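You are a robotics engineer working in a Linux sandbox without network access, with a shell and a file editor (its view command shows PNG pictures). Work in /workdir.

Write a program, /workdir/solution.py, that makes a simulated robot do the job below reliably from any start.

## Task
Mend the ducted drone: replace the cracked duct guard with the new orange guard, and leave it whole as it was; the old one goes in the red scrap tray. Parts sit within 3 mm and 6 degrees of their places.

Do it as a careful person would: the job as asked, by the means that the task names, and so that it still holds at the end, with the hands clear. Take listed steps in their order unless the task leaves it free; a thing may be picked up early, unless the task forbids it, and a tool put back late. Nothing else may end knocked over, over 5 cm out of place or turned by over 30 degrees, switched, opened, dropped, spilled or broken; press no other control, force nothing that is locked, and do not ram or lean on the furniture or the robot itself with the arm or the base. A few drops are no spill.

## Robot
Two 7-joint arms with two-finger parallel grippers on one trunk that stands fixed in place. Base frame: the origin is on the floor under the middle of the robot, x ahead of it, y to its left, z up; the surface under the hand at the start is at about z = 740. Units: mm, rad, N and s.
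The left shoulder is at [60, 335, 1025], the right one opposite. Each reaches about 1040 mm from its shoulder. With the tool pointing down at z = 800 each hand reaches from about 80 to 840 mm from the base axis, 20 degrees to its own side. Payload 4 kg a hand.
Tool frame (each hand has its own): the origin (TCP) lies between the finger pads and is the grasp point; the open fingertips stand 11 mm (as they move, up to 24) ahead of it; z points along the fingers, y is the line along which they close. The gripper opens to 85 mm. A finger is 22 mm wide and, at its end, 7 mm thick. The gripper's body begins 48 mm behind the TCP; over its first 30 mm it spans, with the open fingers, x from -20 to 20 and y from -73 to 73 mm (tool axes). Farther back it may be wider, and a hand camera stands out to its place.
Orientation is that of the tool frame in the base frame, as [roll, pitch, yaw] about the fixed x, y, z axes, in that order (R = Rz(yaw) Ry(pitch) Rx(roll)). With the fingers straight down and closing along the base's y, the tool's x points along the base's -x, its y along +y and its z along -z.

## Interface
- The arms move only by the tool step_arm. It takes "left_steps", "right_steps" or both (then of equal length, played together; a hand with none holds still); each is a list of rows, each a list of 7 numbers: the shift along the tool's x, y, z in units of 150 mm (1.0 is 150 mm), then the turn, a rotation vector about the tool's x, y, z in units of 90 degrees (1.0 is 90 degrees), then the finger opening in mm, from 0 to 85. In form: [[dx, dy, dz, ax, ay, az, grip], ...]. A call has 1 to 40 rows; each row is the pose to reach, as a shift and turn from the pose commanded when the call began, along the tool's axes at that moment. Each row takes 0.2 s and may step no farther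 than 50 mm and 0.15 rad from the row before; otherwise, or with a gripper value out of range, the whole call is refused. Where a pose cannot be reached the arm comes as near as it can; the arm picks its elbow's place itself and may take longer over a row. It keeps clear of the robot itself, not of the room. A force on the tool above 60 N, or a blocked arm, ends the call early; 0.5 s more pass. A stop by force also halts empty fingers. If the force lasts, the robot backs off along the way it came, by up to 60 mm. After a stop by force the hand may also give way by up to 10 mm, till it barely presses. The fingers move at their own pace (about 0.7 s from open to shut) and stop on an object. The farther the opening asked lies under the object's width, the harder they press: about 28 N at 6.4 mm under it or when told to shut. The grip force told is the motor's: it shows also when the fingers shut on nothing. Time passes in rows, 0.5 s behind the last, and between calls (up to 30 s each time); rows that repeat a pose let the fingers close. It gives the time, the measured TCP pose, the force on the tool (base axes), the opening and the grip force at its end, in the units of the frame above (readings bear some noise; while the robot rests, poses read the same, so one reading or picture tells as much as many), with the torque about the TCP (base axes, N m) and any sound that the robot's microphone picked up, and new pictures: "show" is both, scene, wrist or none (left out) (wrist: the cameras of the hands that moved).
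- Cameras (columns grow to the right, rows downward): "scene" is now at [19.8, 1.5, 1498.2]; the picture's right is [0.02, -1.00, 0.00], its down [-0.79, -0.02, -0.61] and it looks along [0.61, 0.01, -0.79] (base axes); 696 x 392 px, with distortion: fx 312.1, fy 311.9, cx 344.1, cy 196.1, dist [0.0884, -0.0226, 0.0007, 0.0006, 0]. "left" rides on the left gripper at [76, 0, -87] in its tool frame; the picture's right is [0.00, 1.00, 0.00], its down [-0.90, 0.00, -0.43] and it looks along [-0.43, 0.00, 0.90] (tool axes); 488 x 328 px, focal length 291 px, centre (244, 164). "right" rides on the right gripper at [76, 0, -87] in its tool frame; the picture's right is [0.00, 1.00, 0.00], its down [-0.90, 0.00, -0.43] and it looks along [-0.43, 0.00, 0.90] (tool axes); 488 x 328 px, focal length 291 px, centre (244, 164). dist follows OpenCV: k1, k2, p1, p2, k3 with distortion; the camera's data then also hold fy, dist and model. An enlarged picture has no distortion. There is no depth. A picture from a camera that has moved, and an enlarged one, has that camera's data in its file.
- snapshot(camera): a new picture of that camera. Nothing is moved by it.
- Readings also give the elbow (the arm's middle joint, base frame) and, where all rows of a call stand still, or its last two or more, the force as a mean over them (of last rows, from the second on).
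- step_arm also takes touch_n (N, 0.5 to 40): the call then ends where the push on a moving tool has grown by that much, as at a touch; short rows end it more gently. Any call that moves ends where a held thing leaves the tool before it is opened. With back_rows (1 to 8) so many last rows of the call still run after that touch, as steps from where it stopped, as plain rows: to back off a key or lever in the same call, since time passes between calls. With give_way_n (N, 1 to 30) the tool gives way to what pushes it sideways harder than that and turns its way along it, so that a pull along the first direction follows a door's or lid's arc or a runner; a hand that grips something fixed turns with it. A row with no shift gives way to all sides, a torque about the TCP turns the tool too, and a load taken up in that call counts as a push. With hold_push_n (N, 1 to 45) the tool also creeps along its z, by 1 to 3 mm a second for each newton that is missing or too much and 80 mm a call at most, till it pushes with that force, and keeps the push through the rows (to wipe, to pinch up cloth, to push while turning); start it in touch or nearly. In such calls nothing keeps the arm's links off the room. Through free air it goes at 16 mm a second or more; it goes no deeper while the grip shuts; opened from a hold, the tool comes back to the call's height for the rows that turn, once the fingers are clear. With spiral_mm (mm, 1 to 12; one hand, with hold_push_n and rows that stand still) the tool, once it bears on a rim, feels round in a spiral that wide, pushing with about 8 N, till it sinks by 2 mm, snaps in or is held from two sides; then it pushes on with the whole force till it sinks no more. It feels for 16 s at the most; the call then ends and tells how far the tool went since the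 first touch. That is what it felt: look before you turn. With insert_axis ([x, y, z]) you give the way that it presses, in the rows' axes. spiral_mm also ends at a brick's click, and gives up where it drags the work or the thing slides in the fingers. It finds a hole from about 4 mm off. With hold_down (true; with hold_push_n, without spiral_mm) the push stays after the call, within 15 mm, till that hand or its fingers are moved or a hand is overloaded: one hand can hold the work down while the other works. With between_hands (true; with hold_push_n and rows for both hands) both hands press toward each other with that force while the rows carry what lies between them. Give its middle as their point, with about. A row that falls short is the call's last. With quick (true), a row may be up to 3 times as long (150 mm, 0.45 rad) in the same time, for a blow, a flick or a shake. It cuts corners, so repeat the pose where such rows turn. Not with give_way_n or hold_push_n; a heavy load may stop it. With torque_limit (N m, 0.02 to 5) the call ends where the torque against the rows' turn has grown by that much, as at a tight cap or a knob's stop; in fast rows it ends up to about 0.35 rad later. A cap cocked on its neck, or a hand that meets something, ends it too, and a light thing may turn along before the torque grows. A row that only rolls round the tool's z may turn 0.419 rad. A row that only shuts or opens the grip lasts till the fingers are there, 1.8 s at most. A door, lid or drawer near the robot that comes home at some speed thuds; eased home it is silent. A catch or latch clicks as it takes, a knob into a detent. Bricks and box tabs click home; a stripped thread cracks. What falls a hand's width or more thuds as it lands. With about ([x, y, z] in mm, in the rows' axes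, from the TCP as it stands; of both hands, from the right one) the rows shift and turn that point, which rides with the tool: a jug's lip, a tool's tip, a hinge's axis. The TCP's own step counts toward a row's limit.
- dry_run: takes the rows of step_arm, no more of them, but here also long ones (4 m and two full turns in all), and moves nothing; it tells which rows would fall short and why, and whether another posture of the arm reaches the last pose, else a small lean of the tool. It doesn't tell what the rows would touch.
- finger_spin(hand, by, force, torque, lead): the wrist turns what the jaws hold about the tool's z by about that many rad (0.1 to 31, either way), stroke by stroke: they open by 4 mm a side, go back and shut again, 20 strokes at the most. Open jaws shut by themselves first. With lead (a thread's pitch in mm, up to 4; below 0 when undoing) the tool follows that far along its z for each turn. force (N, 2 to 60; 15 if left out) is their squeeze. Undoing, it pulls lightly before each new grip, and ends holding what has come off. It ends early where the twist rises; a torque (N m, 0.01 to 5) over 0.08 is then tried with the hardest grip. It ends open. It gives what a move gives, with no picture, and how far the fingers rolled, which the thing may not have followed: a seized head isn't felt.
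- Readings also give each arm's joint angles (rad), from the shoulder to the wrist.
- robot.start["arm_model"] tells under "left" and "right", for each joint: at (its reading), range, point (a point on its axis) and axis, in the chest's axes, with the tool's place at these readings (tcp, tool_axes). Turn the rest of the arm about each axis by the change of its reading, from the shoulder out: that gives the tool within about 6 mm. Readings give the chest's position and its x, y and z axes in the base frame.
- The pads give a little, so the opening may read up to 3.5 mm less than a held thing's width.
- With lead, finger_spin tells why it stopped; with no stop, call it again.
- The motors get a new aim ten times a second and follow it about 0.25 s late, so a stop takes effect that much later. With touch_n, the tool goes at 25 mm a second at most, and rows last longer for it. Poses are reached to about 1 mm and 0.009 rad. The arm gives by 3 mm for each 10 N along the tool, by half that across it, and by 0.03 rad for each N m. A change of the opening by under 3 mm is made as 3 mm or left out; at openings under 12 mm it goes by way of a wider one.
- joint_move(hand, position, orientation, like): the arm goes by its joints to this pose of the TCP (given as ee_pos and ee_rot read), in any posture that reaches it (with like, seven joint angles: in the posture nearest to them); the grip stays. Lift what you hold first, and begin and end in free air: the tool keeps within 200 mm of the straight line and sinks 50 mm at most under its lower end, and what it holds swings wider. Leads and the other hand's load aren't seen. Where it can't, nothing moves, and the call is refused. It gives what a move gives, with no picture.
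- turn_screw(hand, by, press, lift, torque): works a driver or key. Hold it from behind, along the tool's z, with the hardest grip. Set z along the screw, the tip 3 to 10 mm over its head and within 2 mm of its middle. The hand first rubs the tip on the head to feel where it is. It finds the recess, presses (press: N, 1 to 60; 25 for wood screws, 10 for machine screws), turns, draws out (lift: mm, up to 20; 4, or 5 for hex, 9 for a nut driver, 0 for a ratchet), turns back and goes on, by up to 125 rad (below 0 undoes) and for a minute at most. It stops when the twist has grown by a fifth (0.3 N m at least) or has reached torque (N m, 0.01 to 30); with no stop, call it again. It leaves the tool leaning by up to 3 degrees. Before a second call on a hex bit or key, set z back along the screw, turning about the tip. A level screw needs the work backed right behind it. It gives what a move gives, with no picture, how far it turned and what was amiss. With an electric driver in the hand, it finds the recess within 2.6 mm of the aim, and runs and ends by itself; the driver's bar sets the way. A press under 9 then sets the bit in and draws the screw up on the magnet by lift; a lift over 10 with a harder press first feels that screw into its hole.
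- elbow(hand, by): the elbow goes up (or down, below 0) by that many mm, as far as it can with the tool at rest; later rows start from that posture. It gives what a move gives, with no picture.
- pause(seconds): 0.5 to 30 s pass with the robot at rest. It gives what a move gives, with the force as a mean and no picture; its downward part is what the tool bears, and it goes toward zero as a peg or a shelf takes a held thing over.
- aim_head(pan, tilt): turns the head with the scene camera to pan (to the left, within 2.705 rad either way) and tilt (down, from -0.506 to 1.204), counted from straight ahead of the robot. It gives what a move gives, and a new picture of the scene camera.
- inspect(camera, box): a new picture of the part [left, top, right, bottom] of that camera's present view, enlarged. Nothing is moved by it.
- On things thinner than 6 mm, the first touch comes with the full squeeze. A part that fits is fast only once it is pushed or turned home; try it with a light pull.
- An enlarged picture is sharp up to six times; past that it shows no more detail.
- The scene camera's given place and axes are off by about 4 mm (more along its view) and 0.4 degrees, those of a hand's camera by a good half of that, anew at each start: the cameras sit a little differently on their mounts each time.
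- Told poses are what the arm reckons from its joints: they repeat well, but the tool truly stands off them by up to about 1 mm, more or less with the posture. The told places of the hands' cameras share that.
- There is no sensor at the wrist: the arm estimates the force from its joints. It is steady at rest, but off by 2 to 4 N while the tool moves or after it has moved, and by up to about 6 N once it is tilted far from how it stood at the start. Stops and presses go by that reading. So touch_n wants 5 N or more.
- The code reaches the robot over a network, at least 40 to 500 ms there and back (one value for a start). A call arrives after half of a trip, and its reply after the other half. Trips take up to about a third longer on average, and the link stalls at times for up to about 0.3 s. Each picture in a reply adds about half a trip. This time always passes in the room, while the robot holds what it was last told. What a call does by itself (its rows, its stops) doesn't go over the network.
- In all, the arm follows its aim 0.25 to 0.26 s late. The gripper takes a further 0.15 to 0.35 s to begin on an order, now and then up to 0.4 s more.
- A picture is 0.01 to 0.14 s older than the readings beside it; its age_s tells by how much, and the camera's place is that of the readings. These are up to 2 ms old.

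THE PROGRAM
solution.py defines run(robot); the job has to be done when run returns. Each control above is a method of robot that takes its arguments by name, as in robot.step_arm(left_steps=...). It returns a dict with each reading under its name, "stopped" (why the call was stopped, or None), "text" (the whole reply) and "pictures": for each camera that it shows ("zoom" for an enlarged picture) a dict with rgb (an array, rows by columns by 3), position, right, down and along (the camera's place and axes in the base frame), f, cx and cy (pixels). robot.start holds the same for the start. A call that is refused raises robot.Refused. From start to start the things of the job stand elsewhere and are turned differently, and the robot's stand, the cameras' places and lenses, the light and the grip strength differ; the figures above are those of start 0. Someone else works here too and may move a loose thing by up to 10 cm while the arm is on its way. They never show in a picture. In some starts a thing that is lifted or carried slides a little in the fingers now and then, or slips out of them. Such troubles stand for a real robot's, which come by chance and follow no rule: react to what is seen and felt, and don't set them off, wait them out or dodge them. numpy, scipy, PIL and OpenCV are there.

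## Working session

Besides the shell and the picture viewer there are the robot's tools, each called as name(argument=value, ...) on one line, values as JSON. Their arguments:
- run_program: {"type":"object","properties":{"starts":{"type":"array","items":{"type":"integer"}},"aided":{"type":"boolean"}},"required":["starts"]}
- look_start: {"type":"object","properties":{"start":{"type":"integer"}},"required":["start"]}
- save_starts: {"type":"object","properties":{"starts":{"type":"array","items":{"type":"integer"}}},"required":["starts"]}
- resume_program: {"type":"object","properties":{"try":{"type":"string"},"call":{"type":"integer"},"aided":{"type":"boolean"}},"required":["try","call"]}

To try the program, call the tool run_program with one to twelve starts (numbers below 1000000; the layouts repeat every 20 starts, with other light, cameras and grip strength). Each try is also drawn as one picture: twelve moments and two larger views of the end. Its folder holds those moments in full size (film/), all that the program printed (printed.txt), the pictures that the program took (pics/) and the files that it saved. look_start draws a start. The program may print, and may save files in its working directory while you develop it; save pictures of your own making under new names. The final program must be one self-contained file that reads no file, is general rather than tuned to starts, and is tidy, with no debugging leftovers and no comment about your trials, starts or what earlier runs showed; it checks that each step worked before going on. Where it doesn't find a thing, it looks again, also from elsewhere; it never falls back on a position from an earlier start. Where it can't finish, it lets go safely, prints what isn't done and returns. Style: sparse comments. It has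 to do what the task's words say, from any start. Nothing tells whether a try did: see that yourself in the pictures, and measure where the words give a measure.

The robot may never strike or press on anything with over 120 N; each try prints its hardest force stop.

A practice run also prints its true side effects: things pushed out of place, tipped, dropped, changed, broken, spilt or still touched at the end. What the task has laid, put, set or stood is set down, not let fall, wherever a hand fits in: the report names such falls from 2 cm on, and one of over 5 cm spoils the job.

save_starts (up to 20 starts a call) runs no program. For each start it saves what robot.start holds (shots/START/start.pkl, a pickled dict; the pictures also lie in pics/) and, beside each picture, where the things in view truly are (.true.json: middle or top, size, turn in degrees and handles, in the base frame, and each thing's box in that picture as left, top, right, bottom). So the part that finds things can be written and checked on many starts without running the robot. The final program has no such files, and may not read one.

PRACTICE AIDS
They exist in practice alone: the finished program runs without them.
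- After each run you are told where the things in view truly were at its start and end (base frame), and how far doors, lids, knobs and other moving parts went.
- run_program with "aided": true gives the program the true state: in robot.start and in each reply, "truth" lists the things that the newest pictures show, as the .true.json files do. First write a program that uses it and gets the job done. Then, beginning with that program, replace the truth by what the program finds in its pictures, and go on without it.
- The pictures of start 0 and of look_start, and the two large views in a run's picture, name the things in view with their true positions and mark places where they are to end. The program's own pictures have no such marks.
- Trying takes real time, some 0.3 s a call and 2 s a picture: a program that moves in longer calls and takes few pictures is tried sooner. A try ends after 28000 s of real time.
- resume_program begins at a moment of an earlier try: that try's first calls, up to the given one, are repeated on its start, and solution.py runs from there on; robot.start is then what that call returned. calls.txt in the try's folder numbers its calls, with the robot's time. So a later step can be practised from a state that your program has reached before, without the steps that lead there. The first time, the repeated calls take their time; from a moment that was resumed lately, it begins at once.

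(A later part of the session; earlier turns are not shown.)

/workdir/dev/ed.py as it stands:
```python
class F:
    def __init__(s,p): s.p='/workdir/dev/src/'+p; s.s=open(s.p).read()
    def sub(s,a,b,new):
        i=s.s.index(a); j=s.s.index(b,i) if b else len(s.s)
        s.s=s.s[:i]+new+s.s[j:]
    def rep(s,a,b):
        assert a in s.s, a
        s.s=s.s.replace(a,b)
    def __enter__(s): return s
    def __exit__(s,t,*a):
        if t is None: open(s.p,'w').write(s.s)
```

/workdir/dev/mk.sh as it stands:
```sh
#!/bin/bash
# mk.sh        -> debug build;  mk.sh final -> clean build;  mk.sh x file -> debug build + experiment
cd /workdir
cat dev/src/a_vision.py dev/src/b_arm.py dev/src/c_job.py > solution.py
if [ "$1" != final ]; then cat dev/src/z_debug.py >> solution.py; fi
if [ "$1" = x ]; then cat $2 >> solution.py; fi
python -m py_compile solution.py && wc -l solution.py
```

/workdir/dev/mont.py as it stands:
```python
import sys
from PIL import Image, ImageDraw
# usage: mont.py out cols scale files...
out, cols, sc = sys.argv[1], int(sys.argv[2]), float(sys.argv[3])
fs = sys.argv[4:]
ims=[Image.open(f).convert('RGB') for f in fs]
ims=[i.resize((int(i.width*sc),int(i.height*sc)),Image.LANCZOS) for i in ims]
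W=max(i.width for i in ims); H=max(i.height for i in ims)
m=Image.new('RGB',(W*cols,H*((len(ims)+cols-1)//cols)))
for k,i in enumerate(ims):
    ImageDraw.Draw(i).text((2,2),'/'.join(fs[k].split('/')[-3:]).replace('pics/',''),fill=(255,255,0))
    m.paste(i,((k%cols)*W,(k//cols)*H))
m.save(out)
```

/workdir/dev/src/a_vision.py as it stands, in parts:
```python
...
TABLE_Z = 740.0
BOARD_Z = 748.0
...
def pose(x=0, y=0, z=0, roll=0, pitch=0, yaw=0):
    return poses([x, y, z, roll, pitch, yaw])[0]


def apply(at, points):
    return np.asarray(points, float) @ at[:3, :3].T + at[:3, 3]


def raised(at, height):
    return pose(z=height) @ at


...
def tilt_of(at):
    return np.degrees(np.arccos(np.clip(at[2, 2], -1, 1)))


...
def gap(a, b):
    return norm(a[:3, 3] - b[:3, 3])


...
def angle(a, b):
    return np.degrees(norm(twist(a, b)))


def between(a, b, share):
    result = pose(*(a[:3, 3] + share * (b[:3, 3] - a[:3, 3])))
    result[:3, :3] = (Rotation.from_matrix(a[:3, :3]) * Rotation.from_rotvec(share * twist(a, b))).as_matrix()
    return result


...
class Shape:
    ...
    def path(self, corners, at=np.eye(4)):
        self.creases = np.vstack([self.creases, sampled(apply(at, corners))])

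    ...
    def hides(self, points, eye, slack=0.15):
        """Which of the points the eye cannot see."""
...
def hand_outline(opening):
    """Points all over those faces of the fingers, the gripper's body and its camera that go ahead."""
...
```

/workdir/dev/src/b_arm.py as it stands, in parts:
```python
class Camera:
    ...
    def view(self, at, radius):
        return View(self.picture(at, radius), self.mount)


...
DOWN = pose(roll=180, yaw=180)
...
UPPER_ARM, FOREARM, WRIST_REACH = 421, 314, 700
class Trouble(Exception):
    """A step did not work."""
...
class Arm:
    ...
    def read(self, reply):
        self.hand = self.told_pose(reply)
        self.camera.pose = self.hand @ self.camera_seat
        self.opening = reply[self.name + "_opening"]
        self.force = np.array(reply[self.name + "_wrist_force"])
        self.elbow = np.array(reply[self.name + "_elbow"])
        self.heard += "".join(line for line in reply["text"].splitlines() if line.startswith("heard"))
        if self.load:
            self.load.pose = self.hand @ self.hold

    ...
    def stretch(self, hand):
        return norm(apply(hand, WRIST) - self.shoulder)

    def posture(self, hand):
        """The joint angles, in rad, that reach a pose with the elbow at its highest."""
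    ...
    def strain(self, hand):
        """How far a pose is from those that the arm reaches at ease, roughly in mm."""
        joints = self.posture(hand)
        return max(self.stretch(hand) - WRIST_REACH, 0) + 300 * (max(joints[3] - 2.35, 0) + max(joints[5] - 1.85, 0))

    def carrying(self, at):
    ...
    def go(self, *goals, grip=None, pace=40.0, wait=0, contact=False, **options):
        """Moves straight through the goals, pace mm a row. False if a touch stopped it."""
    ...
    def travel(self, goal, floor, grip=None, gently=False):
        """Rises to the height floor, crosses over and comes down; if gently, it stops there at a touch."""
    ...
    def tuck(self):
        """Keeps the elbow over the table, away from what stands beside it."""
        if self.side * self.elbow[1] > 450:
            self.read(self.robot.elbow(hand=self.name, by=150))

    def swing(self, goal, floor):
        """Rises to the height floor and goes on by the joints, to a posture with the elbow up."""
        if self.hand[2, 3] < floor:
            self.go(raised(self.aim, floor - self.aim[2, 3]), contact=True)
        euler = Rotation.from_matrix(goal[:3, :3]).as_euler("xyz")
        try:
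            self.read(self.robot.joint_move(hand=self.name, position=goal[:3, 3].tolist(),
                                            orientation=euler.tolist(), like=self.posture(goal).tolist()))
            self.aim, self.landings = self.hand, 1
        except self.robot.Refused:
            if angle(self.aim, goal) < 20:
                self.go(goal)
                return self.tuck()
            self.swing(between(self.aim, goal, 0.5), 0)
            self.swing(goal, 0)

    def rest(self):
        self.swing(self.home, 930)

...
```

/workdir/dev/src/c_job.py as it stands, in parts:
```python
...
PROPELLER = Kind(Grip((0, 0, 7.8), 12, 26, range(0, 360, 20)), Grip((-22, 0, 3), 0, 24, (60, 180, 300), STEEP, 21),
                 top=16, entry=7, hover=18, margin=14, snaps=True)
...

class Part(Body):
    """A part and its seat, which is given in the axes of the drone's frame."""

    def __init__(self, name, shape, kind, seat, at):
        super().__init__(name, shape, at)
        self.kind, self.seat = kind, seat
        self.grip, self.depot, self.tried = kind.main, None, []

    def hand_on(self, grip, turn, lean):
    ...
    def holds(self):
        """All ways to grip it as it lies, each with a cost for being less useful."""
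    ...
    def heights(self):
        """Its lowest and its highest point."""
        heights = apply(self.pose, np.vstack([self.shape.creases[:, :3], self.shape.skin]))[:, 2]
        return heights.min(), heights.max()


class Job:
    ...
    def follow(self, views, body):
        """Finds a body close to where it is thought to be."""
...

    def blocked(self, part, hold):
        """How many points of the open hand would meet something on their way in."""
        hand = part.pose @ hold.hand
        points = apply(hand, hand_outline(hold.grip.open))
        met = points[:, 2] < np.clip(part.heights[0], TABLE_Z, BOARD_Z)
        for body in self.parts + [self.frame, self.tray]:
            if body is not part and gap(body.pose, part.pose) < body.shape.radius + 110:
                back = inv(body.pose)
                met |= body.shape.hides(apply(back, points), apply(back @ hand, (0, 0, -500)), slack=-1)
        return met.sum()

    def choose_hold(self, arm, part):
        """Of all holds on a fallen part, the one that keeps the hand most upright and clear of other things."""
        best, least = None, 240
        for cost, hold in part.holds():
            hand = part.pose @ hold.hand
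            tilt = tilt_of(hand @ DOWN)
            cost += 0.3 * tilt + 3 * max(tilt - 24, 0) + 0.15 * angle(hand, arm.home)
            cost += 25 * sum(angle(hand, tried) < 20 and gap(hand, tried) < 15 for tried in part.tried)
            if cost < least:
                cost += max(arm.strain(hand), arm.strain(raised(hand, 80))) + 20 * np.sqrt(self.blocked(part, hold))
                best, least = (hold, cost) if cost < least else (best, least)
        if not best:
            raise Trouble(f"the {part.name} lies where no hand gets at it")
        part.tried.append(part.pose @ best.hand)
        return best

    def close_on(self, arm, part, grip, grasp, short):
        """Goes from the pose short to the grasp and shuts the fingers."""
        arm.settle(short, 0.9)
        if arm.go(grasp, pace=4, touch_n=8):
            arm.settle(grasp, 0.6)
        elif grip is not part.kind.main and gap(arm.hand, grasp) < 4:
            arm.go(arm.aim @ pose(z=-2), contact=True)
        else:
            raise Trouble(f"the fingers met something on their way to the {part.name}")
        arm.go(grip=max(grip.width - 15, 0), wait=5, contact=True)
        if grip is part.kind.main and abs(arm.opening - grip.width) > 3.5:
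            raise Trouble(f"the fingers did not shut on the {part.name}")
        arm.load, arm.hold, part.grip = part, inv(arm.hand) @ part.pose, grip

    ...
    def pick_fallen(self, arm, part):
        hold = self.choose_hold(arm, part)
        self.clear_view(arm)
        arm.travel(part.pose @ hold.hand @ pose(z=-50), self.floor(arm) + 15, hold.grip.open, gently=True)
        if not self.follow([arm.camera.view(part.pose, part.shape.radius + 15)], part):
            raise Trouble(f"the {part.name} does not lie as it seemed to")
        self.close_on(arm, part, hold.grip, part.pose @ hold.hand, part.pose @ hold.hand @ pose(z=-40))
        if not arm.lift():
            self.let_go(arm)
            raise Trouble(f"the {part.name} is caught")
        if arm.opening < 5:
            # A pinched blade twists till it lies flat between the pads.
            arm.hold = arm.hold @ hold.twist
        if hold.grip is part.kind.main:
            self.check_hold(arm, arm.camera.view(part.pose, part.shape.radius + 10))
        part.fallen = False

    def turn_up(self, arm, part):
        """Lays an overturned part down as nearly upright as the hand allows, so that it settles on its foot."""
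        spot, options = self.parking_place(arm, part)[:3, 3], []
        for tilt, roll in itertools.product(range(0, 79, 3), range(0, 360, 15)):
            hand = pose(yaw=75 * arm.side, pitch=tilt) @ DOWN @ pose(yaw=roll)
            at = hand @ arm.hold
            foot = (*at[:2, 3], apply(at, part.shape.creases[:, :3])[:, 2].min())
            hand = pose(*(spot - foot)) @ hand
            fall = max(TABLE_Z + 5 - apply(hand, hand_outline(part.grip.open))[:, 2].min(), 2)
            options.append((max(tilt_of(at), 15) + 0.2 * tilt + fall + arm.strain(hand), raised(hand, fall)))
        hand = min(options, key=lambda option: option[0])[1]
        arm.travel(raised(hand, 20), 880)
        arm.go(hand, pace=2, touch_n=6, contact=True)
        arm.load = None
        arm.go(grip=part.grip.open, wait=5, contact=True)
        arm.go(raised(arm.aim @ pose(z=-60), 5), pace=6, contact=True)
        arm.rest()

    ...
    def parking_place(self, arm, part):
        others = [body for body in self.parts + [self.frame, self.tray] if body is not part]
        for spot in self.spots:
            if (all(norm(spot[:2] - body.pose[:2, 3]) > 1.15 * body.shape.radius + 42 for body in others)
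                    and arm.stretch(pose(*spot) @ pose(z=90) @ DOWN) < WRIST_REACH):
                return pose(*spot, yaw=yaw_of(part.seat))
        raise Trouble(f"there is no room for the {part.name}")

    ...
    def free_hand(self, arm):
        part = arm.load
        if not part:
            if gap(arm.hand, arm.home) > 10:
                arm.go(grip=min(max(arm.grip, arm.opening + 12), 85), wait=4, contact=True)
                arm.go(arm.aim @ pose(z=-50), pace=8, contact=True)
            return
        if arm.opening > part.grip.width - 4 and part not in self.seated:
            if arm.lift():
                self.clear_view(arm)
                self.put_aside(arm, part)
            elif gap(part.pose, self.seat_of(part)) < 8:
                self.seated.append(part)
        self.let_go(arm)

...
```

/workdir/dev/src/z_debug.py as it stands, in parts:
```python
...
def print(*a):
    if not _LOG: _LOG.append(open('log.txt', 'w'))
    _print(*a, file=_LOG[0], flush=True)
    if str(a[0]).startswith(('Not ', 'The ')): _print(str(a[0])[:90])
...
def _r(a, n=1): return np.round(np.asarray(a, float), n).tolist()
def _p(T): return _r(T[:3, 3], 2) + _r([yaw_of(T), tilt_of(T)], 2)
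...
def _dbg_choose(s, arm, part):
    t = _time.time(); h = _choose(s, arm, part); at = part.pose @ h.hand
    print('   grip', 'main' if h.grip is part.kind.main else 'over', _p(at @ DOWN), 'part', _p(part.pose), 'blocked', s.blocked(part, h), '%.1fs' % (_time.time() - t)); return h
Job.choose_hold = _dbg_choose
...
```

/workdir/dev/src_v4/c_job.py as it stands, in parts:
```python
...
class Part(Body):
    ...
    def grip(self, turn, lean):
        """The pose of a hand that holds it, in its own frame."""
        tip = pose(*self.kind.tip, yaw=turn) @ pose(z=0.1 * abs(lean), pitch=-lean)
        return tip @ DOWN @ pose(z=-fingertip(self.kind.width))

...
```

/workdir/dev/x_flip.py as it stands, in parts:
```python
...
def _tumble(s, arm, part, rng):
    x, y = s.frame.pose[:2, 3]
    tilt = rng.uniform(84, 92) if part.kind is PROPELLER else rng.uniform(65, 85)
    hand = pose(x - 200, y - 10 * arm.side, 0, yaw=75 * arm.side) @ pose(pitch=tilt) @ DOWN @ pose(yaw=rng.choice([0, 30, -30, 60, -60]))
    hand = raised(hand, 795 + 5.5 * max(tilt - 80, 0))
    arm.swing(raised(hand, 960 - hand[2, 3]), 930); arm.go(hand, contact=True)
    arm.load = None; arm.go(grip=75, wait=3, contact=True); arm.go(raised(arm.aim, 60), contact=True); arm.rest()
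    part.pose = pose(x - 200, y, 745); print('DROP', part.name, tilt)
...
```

```bash
cd /workdir && L=runs/026_start43/log.txt; a=$(grep -n "  m111 " $L | cut -d: -f1); sed -n "$((a-45)),$((a))p" $L | grep -v "^   m" | cut -c1-200; echo ------; a=$(grep -n "  m152 " $L | cut -d: -f1); sed -n "$((a-50)),$((a))p" $L | grep -v "^   m" | cut -c1-200
```

```text
== recover green propeller [([287.0, -63.0, 753.0], [730.0, 777.0], -57.0, 137), ([525.0, 128.0, 803.0], [795.0, 811.0], -90.0, 0), ([287.0, -63.0, 753.0], [730.0, 777.0], -57.0, 137), ([525.0, 128.0,
#131 t=399.6 step_ l rows=5 p=[305.0, -85.8, 816.7] F=[0.3, 0.5, 2.2] op=36.4 gf=0.0 el=[186.0, 7.0, 1264.0] j7=0.251 
#132 t=401.6 step_ l rows=7 p=[316.7, -101.3, 862.4] F=[-0.4, -0.4, -1.2] op=36.4 gf=0.0 el=[191.0, 14.0, 1270.0] j7=0.223 
== search green propeller
== peer green propeller 
#133 t=402.6 step_ l rows=2 p=[317.2, -101.0, 930.6] F=[0.2, -0.2, -0.6] op=36.4 gf=0.0 el=[188.0, 32.0, 1293.0] j7=0.199 
#134 t=410.7 joint l rows=0 p=[400.1, 379.8, 1000.0] F=[0.5, -2.8, -0.6] op=36.4 gf=0.0 el=[118.0, 342.0, 1441.0] j7=2.768 
#135 t=413.9 step_ r rows=9 p=[255.3, -60.0, 987.4] F=[1.1, -0.6, 0.4] op=85.3 gf=0.0 el=[121.0, -306.0, 1440.0] j7=2.096 
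#137 t=423.1 step_ r rows=6 p=[271.5, -97.4, 909.6] F=[-0.1, -1.5, 1.0] op=85.3 gf=0.0 el=[154.0, -296.0, 1434.0] j7=2.136 
#139 t=424.3 step_ r rows=2 p=[271.7, -17.6, 909.9] F=[0.5, -0.7, 1.7] op=85.3 gf=0.2 el=[188.0, -247.0, 1417.0] j7=1.948 
== pick_fallen left green propeller
   grip over [292.01, -68.76, 769.61, 121.37, 2.39] part [282.05, -53.61, 753.65, 54.61, 137.09] blocked 0 0.1s
#141 t=428.0 step_ r rows=1 p=[272.2, -17.5, 930.5] F=[-0.3, -0.6, 0.8] op=85.3 gf=0.0 el=[178.0, -257.0, 1422.0] j7=1.97 
#142 t=431.1 joint r rows=0 p=[400.1, -380.1, 1000.4] F=[-0.1, 0.2, 0.4] op=85.3 gf=0.1 el=[116.0, -345.0, 1442.0] j7=2.766 
#143 t=435.2 step_ l rows=14 p=[293.0, -67.1, 884.7] F=[-0.9, 0.0, -1.3] op=24.5 gf=0.1 el=[136.0, 131.0, 1388.0] j7=0.237 
#144 t=438.4 step_ l rows=13 p=[293.2, -66.7, 820.0] F=[0.3, -0.5, 1.1] op=24.5 gf=0.0 el=[154.0, 95.0, 1361.0] j7=0.291 
#146 t=440.3 step_ l rows=1 p=[294.7, -67.7, 810.3] F=[0.1, -0.9, 2.4] op=24.5 gf=0.0 el=[161.0, 92.0, 1357.0] j7=0.314 
#147 t=443.2 step_ l rows=11 p=[293.8, -70.0, 770.4] F=[0.3, 0.1, 1.0] op=24.5 gf=0.1 el=[176.0, 72.0, 1336.0] j7=0.337 
#148 t=444.8 step_ l rows=1 p=[292.6, -70.2, 769.6] F=[1.1, -0.7, 0.9] op=24.5 gf=0.0 el=[176.0, 71.0, 1336.0] j7=0.337 
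#149 t=445.6 step_ l rows=1 p=[292.7, -70.1, 769.6] F=[1.2, -0.8, 1.0] op=24.5 gf=0.0 el=[176.0, 71.0, 1336.0] j7=0.337 
#150 t=446.5 step_ l rows=1 p=[293.4, -70.0, 769.5] F=[1.8, -0.8, 0.8] op=24.5 gf=0.1 el=[176.0, 72.0, 1336.0] j7=0.337 
#151 t=447.3 step_ l rows=1 p=[293.8, -69.8, 769.2] F=[1.2, -0.6, 0.2] op=24.5 gf=0.1 el=[177.0, 71.0, 1336.0] j7=0.339 
#152 t=449.5 step_ l rows=6 p=[293.3, -69.2, 769.6] F=[1.6, -1.4, 0.3] op=11.5 gf=36.8 el=[175.0, 71.0, 1336.0] j7=0.332 
#153 t=452.5 step_ l rows=12 p=[293.3, -68.9, 777.4] F=[-1.0, -1.6, -2.2] op=11.5 gf=37.2 el=[172.0, 75.0, 1340.0] j7=0.325 
#154 t=453.9 step_ l rows=4 p=[293.1, -69.4, 791.4] F=[0.0, -0.3, -1.1] op=11.5 gf=36.9 el=[167.0, 82.0, 1347.0] j7=0.311 
== turn_up left green propeller
#155 t=455.6 step_ l rows=4 p=[293.9, -69.3, 940.2] F=[0.0, -0.6, -0.7] op=11.5 gf=36.8 el=[126.0, 152.0, 1401.0] j7=0.201 
#156 t=464.7 joint l rows=0 p=[379.9, 130.4, 940.3] F=[2.8, -2.6, -1.0] op=11.5 gf=37.2 el=[365.0, 404.0, 1305.0] j7=2.875 
#157 t=467.3 step_ l rows=10 p=[379.7, 128.8, 796.4] F=[1.9, -0.9, 0.8] op=11.5 gf=37.0 el=[435.0, 451.0, 1172.0] j7=3.056 
#158 t=468.2 elbow l rows=0 p=[379.7, 128.9, 796.8] F=[2.0, -1.0, 0.8] op=11.5 gf=37.2 el=[435.0, 450.0, 1173.0] j7=3.054  left hand out of reach, approached as far as the arm can: row 1
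#159 t=470.8 step_ l rows=10 p=[379.6, 129.5, 777.4] F=[1.2, -0.5, 3.9] op=11.5 gf=36.9 el=[434.0, 476.0, 1152.0] j7=3.03 
#160 t=473.0 step_ l rows=6 p=[379.5, 129.5, 777.8] F=[1.8, -1.7, 1.6] op=24.5 gf=0.0 el=[434.0, 476.0, 1151.0] j7=3.033 
#161 t=475.8 step_ l rows=11 p=[394.2, 186.6, 794.6] F=[1.5, -2.9, 0.3] op=24.5 gf=0.0 el=[389.0, 559.0, 1152.0] j7=2.812 
#162 t=477.2 step_ l rows=4 p=[394.0, 186.8, 930.2] F=[1.2, -1.5, -0.7] op=24.5 gf=0.0 el=[332.0, 536.0, 1271.0] j7=2.648 
#163 t=480.2 joint l rows=0 p=[400.2, 379.8, 1000.6] F=[-1.6, -0.3, -0.6] op=24.5 gf=0.1 el=[117.0, 346.0, 1441.0] j7=2.759 
== recover green propeller [([385.0, 132.0, 748.0], [740.0, 756.0], 67.0, 0), ([525.0, 128.0, 803.0], [795.0, 811.0], -90.0, 0), ([385.0, 132.0, 748.0], [740.0, 756.0], 67.0, 0), ([525.0, 128.0, 803.0
== search green propeller
== peer green propeller 
#166 t=483.2 step_ l rows=7 p=[346.7, 112.4, 987.6] F=[-0.2, 1.2, -0.3] op=85.0 gf=0.0 el=[145.0, 309.0, 1436.0] j7=2.386 
------
#303 t=765.2 elbow l rows=0 p=[374.9, 95.4, 952.3] F=[1.5, 0.2, -0.3] op=11.9 gf=36.8 el=[331.0, 490.0, 1305.0] j7=3.056  left hand out of reach, approached as far as the arm can: row 1
REFUSED joint_move {'hand': 'left', 'position': [370.01, 80.78, 960.0], 'orientation': [-1.52, -1.05, 2.84], 'like': [-0.12, 0.97, 0.0, 2.03, -1.2, 1.65, -2.75]} it found no way there; nothing moved
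REFUSED joint_move {'hand': 'left', 'position': [372.42, 88.05, 956.29], 'orientation': [-1.86, -0.96, 3.05], 'like': [-0.1, 0.84, 0.0, 1.98, -1.11, 1.55, -2.84]} it found no way there; nothing moved
#304 t=766.4 step_ l rows=2 p=[372.6, 88.0, 956.9] F=[2.0, 0.7, -0.8] op=11.9 gf=36.5 el=[348.0, 549.0, 1240.0] j7=3.056 
#305 t=767.4 elbow l rows=0 p=[372.6, 88.1, 956.7] F=[1.8, 0.6, -0.8] op=11.9 gf=36.5 el=[348.0, 548.0, 1240.0] j7=3.056  left hand out of reach, approached as far as the arm can: row 1
REFUSED joint_move {'hand': 'left', 'position': [370.01, 80.78, 960.0], 'orientation': [-1.52, -1.05, 2.84], 'like': [-0.12, 0.97, 0.0, 2.03, -1.2, 1.65, -2.75]} it found no way there; nothing moved
#306 t=768.6 step_ l rows=2 p=[370.3, 81.6, 960.4] F=[0.9, -1.3, -0.3] op=11.9 gf=37.2 el=[354.0, 602.0, 1155.0] j7=3.049 
#307 t=769.5 elbow l rows=0 p=[370.3, 81.4, 960.2] F=[0.9, -1.3, -0.3] op=11.9 gf=36.5 el=[354.0, 601.0, 1155.0] j7=3.049  left hand out of reach, approached as far as the arm can: row 1
#308 t=771.5 step_ l rows=7 p=[370.7, 80.7, 857.7] F=[2.8, 0.3, 1.1] op=11.9 gf=36.7 el=[340.0, 641.0, 984.0] j7=2.796 
#309 t=773.7 step_ l rows=4 p=[369.8, 80.6, 857.7] F=[2.8, 0.2, 1.3] op=75.2 gf=0.1 el=[340.0, 641.0, 984.0] j7=2.798 
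#310 t=774.7 step_ l rows=2 p=[369.8, 80.2, 917.3] F=[1.8, -0.7, -0.4] op=75.2 gf=0.0 el=[333.0, 650.0, 1017.0] j7=2.669 
#311 t=775.5 step_ l rows=1 p=[369.8, 80.1, 929.5] F=[1.9, -0.5, -0.1] op=75.2 gf=0.1 el=[332.0, 651.0, 1025.0] j7=2.655 
#312 t=780.8 joint l rows=0 p=[400.3, 380.1, 1000.1] F=[-1.5, 0.5, -1.8] op=75.2 gf=0.1 el=[118.0, 347.0, 1441.0] j7=2.756 
DROP green propeller 91.39167125834585
Once more, as drop
== recover green propeller [([476.0, 45.0, 759.0], [736.0, 783.0], -131.0, 153), ([525.0, 128.0, 803.0], [795.0, 811.0], -90.0, 0), ([476.0, 45.0, 759.0], [736.0, 783.0], -131.0, 153), ([525.0, 128.0,
== search green propeller
== peer green propeller 
#315 t=784.0 step_ l rows=8 p=[340.8, 91.8, 986.9] F=[-1.8, 2.1, 1.4] op=85.3 gf=0.1 el=[149.0, 300.0, 1435.0] j7=2.335 
#317 t=793.6 step_ l rows=6 p=[461.3, 13.1, 909.9] F=[-0.5, 2.3, 0.2] op=85.3 gf=0.0 el=[281.0, 225.0, 1367.0] j7=2.293 
#319 t=795.0 step_ l rows=3 p=[460.6, 93.3, 909.3] F=[-2.2, -0.4, 0.1] op=85.3 gf=0.0 el=[263.0, 271.0, 1389.0] j7=2.433 
== pick_fallen left green propeller
   grip over [462.57, 35.65, 779.75, 59.31, 23.01] part [480.45, 53.67, 763.1, -8.04, 152.72] blocked 1 0.4s
#321 t=800.2 step_ l rows=9 p=[443.5, 28.7, 883.6] F=[-1.0, 2.2, -0.4] op=23.8 gf=0.1 el=[172.0, 151.0, 1389.0] j7=0.941 
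#322 t=803.2 step_ l rows=12 p=[444.0, 29.5, 825.3] F=[-2.2, 1.4, 1.4] op=23.8 gf=0.0 el=[188.0, 115.0, 1363.0] j7=0.857 
#324 t=805.0 step_ l rows=1 p=[447.0, 28.7, 817.8] F=[-2.2, 0.1, 1.5] op=23.8 gf=0.0 el=[192.0, 108.0, 1357.0] j7=0.846 
#325 t=807.9 step_ l rows=11 p=[462.9, 33.7, 780.9] F=[-1.7, 0.2, 0.8] op=23.8 gf=0.0 el=[212.0, 87.0, 1333.0] j7=0.827 
#326 t=808.6 step_ l rows=1 p=[462.7, 33.5, 781.2] F=[-1.5, 0.2, 0.9] op=23.8 gf=0.1 el=[212.0, 87.0, 1333.0] j7=0.827 
#327 t=811.0 step_ l rows=6 p=[462.7, 33.4, 781.3] F=[-1.7, 0.7, 1.8] op=0.7 gf=29.0 el=[212.0, 87.0, 1333.0] j7=0.827  heard: pop
#328 t=814.0 step_ l rows=12 p=[462.2, 33.7, 789.0] F=[-1.8, 0.2, -1.8] op=0.7 gf=28.4 el=[210.0, 92.0, 1338.0] j7=0.836 
#329 t=815.4 step_ l rows=4 p=[462.0, 33.4, 803.6] F=[-0.8, 0.9, -1.1] op=0.7 gf=28.6 el=[207.0, 102.0, 1347.0] j7=0.853 
== turn_up left green propeller
#330 t=817.0 step_ l rows=4 p=[461.7, 34.0, 940.8] F=[-2.0, 1.1, -1.1] op=0.7 gf=28.6 el=[167.0, 181.0, 1404.0] j7=1.045 
#331 t=828.9 joint l rows=0 p=[367.7, 134.9, 940.3] F=[0.4, -0.4, 0.2] op=0.7 gf=28.5 el=[255.0, 349.0, 1397.0] j7=-2.67 
#332 t=831.3 step_ l rows=9 p=[366.1, 134.5, 809.3] F=[1.1, -1.0, 1.9] op=0.7 gf=28.2 el=[366.0, 369.0, 1311.0] j7=-2.323 
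#333 t=833.9 step_ l rows=10 p=[366.4, 135.1, 789.5] F=[1.5, -0.5, 2.8] op=0.7 gf=28.8 el=[381.0, 372.0, 1294.0] j7=-2.276 
#334 t=836.1 step_ l rows=6 p=[366.6, 134.7, 789.5] F=[0.8, -0.3, 2.5] op=24.1 gf=0.0 el=[381.0, 372.0, 1294.0] j7=-2.276 
#335 t=838.9 step_ l rows=11 p=[379.2, 179.9, 832.8] F=[0.6, -1.6, 0.1] op=24.1 gf=0.1 el=[349.0, 386.0, 1326.0] j7=-2.384 
#336 t=840.2 step_ l rows=3 p=[378.9, 179.6, 930.4] F=[0.1, -0.6, -0.4] op=24.1 gf=0.1 el=[272.0, 369.0, 1386.0] j7=-2.615 
#337 t=856.5 joint l rows=0 p=[399.7, 379.9, 999.9] F=[-1.2, -0.8, -0.7] op=24.1 gf=0.0 el=[118.0, 347.0, 1441.0] j7=2.756 
== recover green propeller [([389.0, 165.0, 748.0], [740.0, 756.0], 173.0, 0), ([524.0, 127.0, 803.0], [795.0, 811.0], -90.0, 0), ([389.0, 165.0, 748.0], [740.0, 756.0], 173.0, 0), ([524.0, 127.0, 803
== search green propeller
== peer green propeller 
#340 t=858.7 step_ l rows=7 p=[346.9, 112.0, 988.0] F=[0.1, 2.3, -0.1] op=85.0 gf=0.0 el=[143.0, 306.0, 1437.0] j7=2.4 
```

```bash
cd /workdir && L=runs/026_start43/log.txt; grep -B2 "Trouble in pick_fallen" $L | grep "^   m" | cut -c1-220; grep -A12 "grip over" $L | grep "^   m" | cut -c1-220; python dev/mont.py /tmp/a.png 3 0.9 $(grep -B2 "Trouble in pick_fallen" $L | grep "^   m" | awk '{printf "runs/026_start43/m%03d.jpg\n", substr($1,2)}')
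```

```text
   m104 @128 green propeller+0 q=0.38 [281.75, -52.74, 751.76, 48.79, 138.25] step=[1.25, -1.5, 0.86, 1.33, 0.28, 7.18] TRUE [287.0, -63.0] z=730.0 yaw=-57.0 tilt=137 (0.7s)
   m131 @241 green propeller+0 q=0.43 [348.48, 169.65, 751.33, 41.14, 137.53] step=[-1.71, 1.57, 1.5, -0.86, -1.49, 0.68] TRUE [354.0, 168.0] z=716.0 yaw=-73.0 tilt=137 (0.7s)
   m200 @457 green propeller+0 q=0.31 [323.26, 80.96, 746.6, -116.4, 141.96] step=[-9.19, -2.33, -0.66, -0.74, -5.03, -1.88] TRUE [311.0, 76.0] z=716.0 yaw=126.0 tilt=137 (0.8s)
   m104 @128 green propeller+0 q=0.38 [281.75, -52.74, 751.76, 48.79, 138.25] step=[1.25, -1.5, 0.86, 1.33, 0.28, 7.18] TRUE [287.0, -63.0] z=730.0 yaw=-57.0 tilt=137 (0.7s)
   m110 @145 green propeller+0 q=0.58 [283.72, -54.53, 753.64, 54.71, 137.09] step=[0.2, 1.54, 1.11, 0.12, -0.18, -0.26] TRUE [287.0, -63.0] z=730.0 yaw=-57.0 tilt=137 (0.9s)
   m131 @241 green propeller+0 q=0.43 [348.48, 169.65, 751.33, 41.14, 137.53] step=[-1.71, 1.57, 1.5, -0.86, -1.49, 0.68] TRUE [354.0, 168.0] z=716.0 yaw=-73.0 tilt=137 (0.7s)
   m136 @258 green propeller+0 q=0.66 [349.83, 170.75, 752.76, 42.97, 137.11] step=[0.57, 1.76, 1.7, -1.59, -1.18, -0.64] TRUE [354.0, 168.0] z=716.0 yaw=-73.0 tilt=137 (0.8s)
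   m151 @323 green propeller+0 q=0.60 [480.43, 51.69, 764.6, -7.64, 152.97] step=[0.28, 2.44, -0.42, 0.27, 0.38, -0.25] TRUE [476.0, 45.0] z=736.0 yaw=-131.0 tilt=153 (0.9s)
   m174 @377 green propeller+0 q=0.92 [235.32, 29.97, 753.34, -51.12, 179.4] step=[1.43, -1.5, 1.66, 0.96, 1.3, 0.2] TRUE [238.0, 24.0] z=740.0 yaw=-51.0 tilt=180 (0.9s)
   m179 @404 green propeller+0 q=0.50 [388.32, 143.46, 752.01, 6.83, 137.49] step=[-0.31, 0.44, 1.64, -0.86, -1.07, 0.43] TRUE [390.0, 149.0] z=715.0 yaw=119.0 tilt=137 (0.7s)
   m200 @457 green propeller+0 q=0.31 [323.26, 80.96, 746.6, -116.4, 141.96] step=[-9.19, -2.33, -0.66, -0.74, -5.03, -1.88] TRUE [311.0, 76.0] z=716.0 yaw=126.0 tilt=137 (0.8s)
```

View /tmp/a.png

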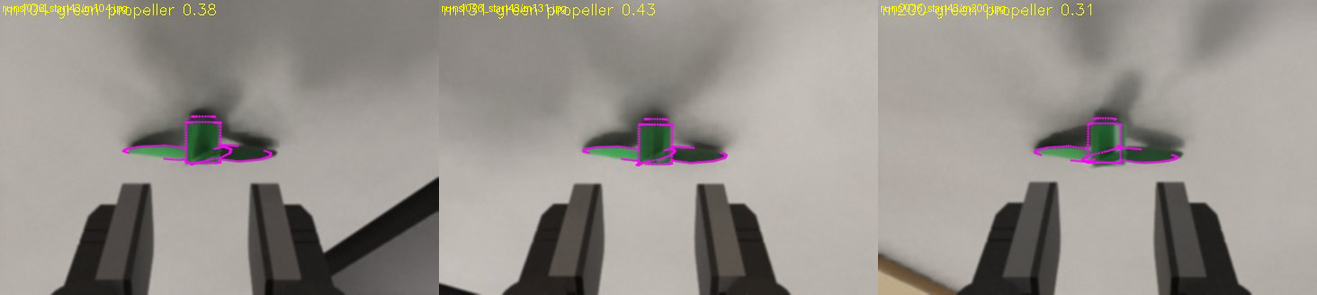

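```bash
cd /workdir && cp -r dev/src dev/src_v6 && python - <<'E'
import sys; sys.path.insert(0,'dev')
from ed import F
with F('b_arm.py') as f:
    f.rep("""        self.elbow = np.array(reply[self.name + "_elbow"])
""","""        self.elbow, self.roll = np.array(reply[self.name + "_elbow"]), reply[self.name + "_joint angles"][6]
""")
    f.rep("""        joints = self.posture(hand)
        return max(self.stretch(hand) - WRIST_REACH, 0) + 300 * (max(joints[3] - 2.35, 0) + max(joints[5] - 1.85, 0))
""","""        beyond = np.abs(self.posture(hand)[[3, 5, 6]]) - (2.35, 1.85, 2.75)
        return max(self.stretch(hand) - WRIST_REACH, 0) + 300 * np.maximum(beyond, 0).sum()
""")
    f.sub("        euler = Rotation.from_matrix(goal[:3, :3])", "    def rest(self):", """        euler, like = Rotation.from_matrix(goal[:3, :3]).as_euler("xyz"), self.posture(goal)
        try:
            self.read(self.robot.joint_move(hand=self.name, position=goal[:3, 3].tolist(),
                                            orientation=euler.tolist(), like=like.tolist()))
            self.aim, self.landings = self.hand, 1
        except self.robot.Refused:
            long_way = abs(like[6] - self.roll) > np.pi
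            if not splits:
                self.go(goal)
                return self.tuck()
            self.swing(between(self.aim, goal, 0.5) @ pose(yaw=180 * long_way), 0, splits - 1)
            self.swing(goal, 0, splits - 1)

""")
    f.rep("def swing(self, goal, floor):","def swing(self, goal, floor, splits=3):")
with F('c_job.py') as f:
    f.sub("    def blocked(self, part, hold):","    def choose_hold(",'''    def blocked(self, part, hand, opening):
        """How many points of the open hand would meet another thing on their way in or out."""
        points = apply(hand, hand_outline(opening))
        met = np.zeros(len(points), bool)
        for body in self.parts + [self.frame, self.tray]:
            if body is not part and gap(body.pose, hand) < body.shape.radius + 250:
                back = inv(body.pose)
                met |= body.shape.hides(apply(back, points), apply(back @ hand, (0, 0, -900)), slack=-1)
        return met.sum()

''')
    f.rep("""                cost += max(arm.strain(hand), arm.strain(raised(hand, 80))) + 20 * np.sqrt(self.blocked(part, hold))
""","""                sunk = np.sum(apply(hand, hand_outline(hold.grip.open))[:, 2] < np.clip(part.heights[0], TABLE_Z, BOARD_Z))
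                cost += max(arm.strain(hand), arm.strain(raised(hand, 80)))
                cost += 20 * np.sqrt(sunk + self.blocked(part, hand, hold.grip.open))
""")
    f.rep("""        if not self.follow([arm.camera.view(part.pose, part.shape.radius + 15)], part):
            raise Trouble(f"the {part.name} does not lie as it seemed to")
""","""        if not self.follow([arm.camera.view(part.pose, part.shape.radius + 15)], part) and hold.grip is part.kind.main:
            raise Trouble(f"the {part.name} does not lie as it seemed to")
""")
    f.sub("        spot, options = self.parking_place(arm, part)","        arm.travel(raised(hand, 20), 880)","""        spot, opening, options = self.parking_place(arm, part)[:3, 3], part.grip.open, []
        for yaw, tilt, roll in itertools.product(range(0, 360, 15), range(0, 61, 6), range(0, 360, 20)):
            hand = pose(yaw=yaw, pitch=tilt) @ DOWN @ pose(yaw=roll)
            at = hand @ arm.hold
            foot = (*at[:2, 3], apply(at, part.shape.creases[:, :3])[:, 2].min())
            hand = pose(*(spot - foot)) @ hand
            fall = max(TABLE_Z + 5 - apply(hand, hand_outline(opening))[:, 2].min(), 2)
            options.append((max(tilt_of(at), 35) + 0.3 * tilt + fall, raised(hand, fall)))
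        hand, least = None, np.inf
        for cost, option in sorted(options, key=lambda option: option[0]):
            cost += max(arm.strain(option), arm.strain(raised(option, 160))) if cost < least else 0
            if cost < least:
                cost += 20 * np.sqrt(self.blocked(part, raised(option, -10), opening))
                hand, least = (option, cost) if cost < least else (hand, least)
""")
    f.rep("arm.go(grip=part.grip.open, wait=5, contact=True)\n        arm.go(raised(arm.aim @ pose(z=-60), 5)","arm.go(grip=opening, wait=5, contact=True)\n        arm.go(raised(arm.aim @ pose(z=-60), 5)")
E
sed -n '/def turn_up/,/def let_go/p' dev/src/c_job.py
```

```text
    def turn_up(self, arm, part):
        """Lays an overturned part down as nearly upright as the hand allows, so that it settles on its foot."""
        spot, opening, options = self.parking_place(arm, part)[:3, 3], part.grip.open, []
        for yaw, tilt, roll in itertools.product(range(0, 360, 15), range(0, 61, 6), range(0, 360, 20)):
            hand = pose(yaw=yaw, pitch=tilt) @ DOWN @ pose(yaw=roll)
            at = hand @ arm.hold
            foot = (*at[:2, 3], apply(at, part.shape.creases[:, :3])[:, 2].min())
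            hand = pose(*(spot - foot)) @ hand
            fall = max(TABLE_Z + 5 - apply(hand, hand_outline(opening))[:, 2].min(), 2)
            options.append((max(tilt_of(at), 35) + 0.3 * tilt + fall, raised(hand, fall)))
        hand, least = None, np.inf
        for cost, option in sorted(options, key=lambda option: option[0]):
            cost += max(arm.strain(option), arm.strain(raised(option, 160))) if cost < least else 0
            if cost < least:
                cost += 20 * np.sqrt(self.blocked(part, raised(option, -10), opening))
                hand, least = (option, cost) if cost < least else (hand, least)
        arm.travel(raised(hand, 20), 880)
        arm.go(hand, pace=2, touch_n=6, contact=True)
        arm.load = None
        arm.go(grip=opening, wait=5, contact=True)
        arm.go(raised(arm.aim @ pose(z=-60), 5), pace=6, contact=True)
        arm.rest()

    def let_go(self, arm):
```

```bash
cd /workdir && python - <<'E'
import sys; sys.path.insert(0,'dev')
from ed import F
with F('c_job.py') as f:
    f.sub("    def blocked(self, part, hand, opening):","    def close_on(",'''    def hindrance(self, arm, part, hand, opening):
        """A cost for straining the arm, and for each point of the hand that would meet something on its way in."""
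        points = apply(hand, hand_outline(opening))
        met = points[:, 2] < (TABLE_Z if arm.load else np.clip(part.heights[0], TABLE_Z, BOARD_Z))
        for body in self.parts + [self.frame, self.tray]:
            if body is not part and gap(body.pose, hand) < body.shape.radius + 110 + 2.5 * tilt_of(hand @ DOWN):
                back = inv(body.pose)
                met |= body.shape.hides(apply(back, points), apply(back @ hand, (0, 0, -900)), slack=-1)
        return max(arm.strain(hand), arm.strain(raised(hand, 100))) + 20 * np.sqrt(met.sum())

    def choose_hold(self, arm, part):
        """Of all holds on a fallen part, the one that keeps the hand most upright and clear of other things."""
        options = []
        for cost, hold in part.holds():
            hand = part.pose @ hold.hand
            tilt = tilt_of(hand @ DOWN)
            cost += 0.3 * tilt + 3 * max(tilt - 24, 0) + 0.15 * angle(hand, arm.home)
            cost += 25 * sum(angle(hand, tried) < 20 and gap(hand, tried) < 15 for tried in part.tried)
            options.append((cost, hold))
        hold = cheapest(options, lambda hold: self.hindrance(arm, part, part.pose @ hold.hand, hold.grip.open), 240)
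        if not hold:
            raise Trouble(f"the {part.name} lies where no hand gets at it")
        part.tried.append(part.pose @ hold.hand)
        return hold

''')
    f.sub("        hand, least = None, np.inf\n","        arm.travel(raised(hand, 20), 880)","""        hand = cheapest(options, lambda hand: self.hindrance(arm, part, hand, opening))
""")
    f.rep('''class Part(Body):''','''def cheapest(options, surcharge, limit=np.inf):
    """The best option of (cost, option) pairs, asking for no more surcharges than it must."""
    best = None
    for cost, option in sorted(options, key=lambda pair: pair[0]):
        if cost < limit and (total := cost + surcharge(option)) < limit:
            best, limit = option, total
    return best


class Part(Body):''')
    f.rep("""                arm.go(grip=min(max(arm.grip, arm.opening + 12), 85), wait=4, contact=True)
                arm.go(arm.aim @ pose(z=-50), pace=8, contact=True)
""","""                arm.go(grip=min(max(arm.grip, arm.opening + 12), 85), wait=4, contact=True)
                arm.go(raised(arm.aim, 50) if arm.strained else arm.aim @ pose(z=-50), pace=8, contact=True)
""") if 0 else None
with F('z_debug.py') as f:
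    f.rep("s.blocked(part, h)","round(s.hindrance(arm, part, at, h.grip.open))")
E
python --version; sed -n '/def free_hand(/,/def free_hands/p' dev/src/c_job.py
```

```text
Python 3.13.15
    def free_hand(self, arm):
        part = arm.load
        if not part:
            if gap(arm.hand, arm.home) > 10:
                arm.go(grip=min(max(arm.grip, arm.opening + 12), 85), wait=4, contact=True)
                arm.go(arm.aim @ pose(z=-50), pace=8, contact=True)
            return
        if arm.opening > part.grip.width - 4 and part not in self.seated:
            if arm.lift():
                self.clear_view(arm)
                self.put_aside(arm, part)
            elif gap(part.pose, self.seat_of(part)) < 8:
                self.seated.append(part)
        self.let_go(arm)

    def free_hands(self):
```

```bash
cd /workdir && python - <<'E'
s=open('dev/x_flip.py').read()
a=s.index("    tilt = rng.uniform"); b=s.index("    arm.swing(raised(hand, 960")
s=s[:a]+'''    tilt = rng.uniform(86, 94) if part.kind is PROPELLER else rng.uniform(72, 90)
    opts = [(rng.uniform(0, 15), raised(pose(x - 215, y, 0, yaw=yaw * arm.side) @ pose(pitch=tilt) @ DOWN @ pose(yaw=roll), 835 + 5.5 * max(tilt - 80, 0))) for yaw in range(45, 106, 10) for roll in range(0, 360, 15)]
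    hand = cheapest(opts, lambda h: 3 * s.hindrance(arm, part, h, 75))
    print('   tumble', _p(hand @ DOWN), s.hindrance(arm, part, hand, 75), _r(arm.posture(hand), 2))
'''+s[b:]
s=s.replace("arm.go(hand, contact=True)\n","arm.go(hand, contact=True); print('   elbow', arm.elbow)\n")
open('dev/x_flip.py','w').write(s)
E
(echo "PCAN=0.6; LIMIT=420"; cat dev/x_flip.py) > /tmp/x.py; dev/mk.sh x /tmp/x.py; python -c "import solution"
```

```text
1522 solution.py
```

run_program(starts=[40,43,42,45], aided=true)

```text
start 40: the program ran to its end; ended at 620 s after 155 calls; force stops 0; side effects: none; picture: runs/027_start40/film.png
truly, at the start (base frame, mm): orange guard middle [664.0, 227.0, 760.0], turned -121.0 degrees; green propeller middle [615.0, -62.0, 803.0], turned -90.0 degrees; white propeller middle [615.0, 28.0, 803.0], turned -90.0 degrees; green propeller middle [525.0, 28.0, 803.0], turned -90.0 degrees; white propeller middle [525.0, -62.0, 803.0], turned -90.0 degrees; blue camera canopy middle [570.0, -10.0, 815.0], turned -90.0 degrees; cracked duct guard middle [570.0, -10.0, 793.0], turned -90.0 degrees; red scrap tray top [575.0, -260.0, 752.0], turned -90.0 degrees; red scrap tray middle [575.0, -260.0, 759.0], turned -90.0 degrees; ducted drone middle [570.0, -10.0, 778.0], turned -90.0 degrees; beige repair board middle [605.0, -10.0, 744.0], turned -90.0 degrees
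truly, at the end (base frame, mm): orange guard middle [664.0, 227.0, 760.0], turned -121.0 degrees; green propeller middle [615.0, -61.0, 803.0], turned -90.0 degrees; white propeller middle [615.0, 29.0, 803.0], turned -90.0 degrees; green propeller middle [525.0, 28.0, 803.0], turned -90.0 degrees; white propeller middle [525.0, -62.0, 803.0], turned -90.0 degrees; blue camera canopy middle [397.0, -238.0, 759.0], turned 176.0 degrees; cracked duct guard middle [570.0, -10.0, 793.0], turned -90.0 degrees; red scrap tray top [575.0, -260.0, 752.0], turned -90.0 degrees; red scrap tray middle [575.0, -260.0, 759.0], turned -90.0 degrees; green swab tube middle [425.0, 705.0, 780.0], turned -90.0 degrees
Not done, as time is up. Still to do: put the cracked guard in the scrap tray; put the ora

start 43: the program ran to its end; ended at 659 s after 258 calls; force stops 0; side effects: none; picture: runs/027_start43/film.png
truly, at the start (base frame, mm): orange guard middle [465.0, 342.0, 760.0], turned -153.0 degrees; green propeller middle [615.0, 38.0, 803.0], turned -90.0 degrees; white propeller middle [615.0, 128.0, 803.0], turned -90.0 degrees; green propeller middle [525.0, 128.0, 803.0], turned -90.0 degrees; white propeller middle [525.0, 38.0, 803.0], turned -90.0 degrees; blue camera canopy middle [570.0, 90.0, 815.0], turned -90.0 degrees; cracked duct guard middle [570.0, 90.0, 793.0], turned -90.0 degrees; red scrap tray top [575.0, -160.0, 752.0], turned -90.0 degrees; red scrap tray middle [575.0, -160.0, 759.0], turned -90.0 degrees; ducted drone middle [570.0, 90.0, 778.0], turned -90.0 degrees; beige repair board middle [605.0, 90.0, 744.0], turned -90.0 degrees
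truly, at the end (base frame, mm): orange guard middle [465.0, 342.0, 760.0], turned -153.0 degrees; green propeller middle [423.0, 93.0, 748.0], turned -164.0 degrees; white propeller middle [615.0, 128.0, 803.0], turned -90.0 degrees; green propeller middle [525.0, 128.0, 803.0], turned -90.0 degrees; white propeller middle [525.0, 38.0, 803.0], turned -90.0 degrees; blue camera canopy middle [570.0, 90.0, 815.0], turned -90.0 degrees; cracked duct guard middle [570.0, 90.0, 793.0], turned -90.0 degrees; red scrap tray top [575.0, -160.0, 752.0], turned -90.0 degrees; red scrap tray middle [575.0, -160.0, 759.0], turned -90.0 degrees; ducted drone middle [570.0, 90.0, 778.0], turned -90.0 degrees; beige repair board middle [605.0, 90.0, 744.0], turned -90.0 degrees
Not done
Not done, as time is up. Still to do: put the cracked guard in the scrap tray; put the ora

start 42: the program ran to its end; ended at 651 s after 172 calls; force stops 0; side effects: d prop1 on the floor; picture: runs/027_start42/film.png
truly, at the start (base frame, mm): orange guard middle [590.0, 238.0, 760.0], turned 159.0 degrees; green propeller middle [715.0, -112.0, 803.0], turned -90.0 degrees; white propeller middle [715.0, -22.0, 803.0], turned -90.0 degrees; green propeller middle [625.0, -22.0, 803.0], turned -90.0 degrees; white propeller middle [625.0, -112.0, 803.0], turned -90.0 degrees; blue camera canopy middle [670.0, -60.0, 815.0], turned -90.0 degrees; cracked duct guard middle [670.0, -60.0, 793.0], turned -90.0 degrees; red scrap tray top [675.0, -310.0, 752.0], turned -90.0 degrees; ducted drone middle [670.0, -60.0, 778.0], turned -90.0 degrees; beige repair board middle [705.0, -60.0, 744.0], turned -90.0 degrees; red scrap tray middle [675.0, -310.0, 759.0],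 turned -90.0 degrees
truly, at the end (base frame, mm): orange guard middle [590.0, 238.0, 760.0], turned 159.0 degrees; green propeller middle [715.0, -112.0, 803.0], turned -90.0 degrees; green propeller middle [625.0, -22.0, 803.0], turned -90.0 degrees; white propeller middle [625.0, -112.0, 803.0], turned -90.0 degrees; blue camera canopy middle [670.0, -60.0, 815.0], turned -90.0 degrees; cracked duct guard middle [670.0, -60.0, 793.0], turned -90.0 degrees; red scrap tray top [675.0, -310.0, 752.0], turned -90.0 degrees; green swab tube middle [525.0, 655.0, 780.0], turned -90.0 degrees; red scrap tray middle [675.0, -310.0, 759.0], turned -90.0 degrees; blue spray bottle middle [525.0, 720.0, 787.0], turned -90.0 degrees
Not done, as time is up. Still to do: put the cracked guard in the scrap tray; put the ora

start 45: the program ran to its end; ended at 680 s after 237 calls; force stops 0; side effects: none; picture: runs/027_start45/film.png
truly, at the start (base frame, mm): orange guard middle [591.0, 230.0, 760.0], turned -49.0 degrees; green propeller middle [715.0, -62.0, 803.0], turned -90.0 degrees; white propeller middle [715.0, 28.0, 803.0], turned -90.0 degrees; green propeller middle [625.0, 28.0, 803.0], turned -90.0 degrees; white propeller middle [625.0, -62.0, 803.0], turned -90.0 degrees; blue camera canopy middle [670.0, -10.0, 815.0], turned -90.0 degrees; cracked duct guard middle [670.0, -10.0, 793.0], turned -90.0 degrees; red scrap tray top [675.0, -260.0, 752.0], turned -90.0 degrees; red scrap tray middle [675.0, -260.0, 759.0], turned -90.0 degrees; ducted drone middle [670.0, -10.0, 778.0], turned -90.0 degrees; beige repair board middle [705.0, -10.0, 744.0], turned -90.0 degrees
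truly, at the end (base frame, mm): orange guard middle [591.0, 230.0, 760.0], turned -49.0 degrees; green propeller middle [715.0, -61.0, 803.0], turned -90.0 degrees; white propeller middle [715.0, 29.0, 803.0], turned -90.0 degrees; green propeller middle [625.0, 29.0, 803.0], turned -90.0 degrees; white propeller middle [625.0, -61.0, 803.0], turned -90.0 degrees; blue camera canopy middle [490.0, -47.0, 759.0], turned -44.0 degrees; cracked duct guard middle [670.0, -10.0, 793.0], turned -90.0 degrees; red scrap tray top [675.0, -260.0, 752.0], turned -90.0 degrees; red scrap tray middle [675.0, -260.0, 759.0], turned -90.0 degrees; green swab tube middle [525.0, 705.0, 780.0], turned -90.0 degrees
Not done, as time is up. Still to do: put the cracked guard in the scrap tray; put the ora
```

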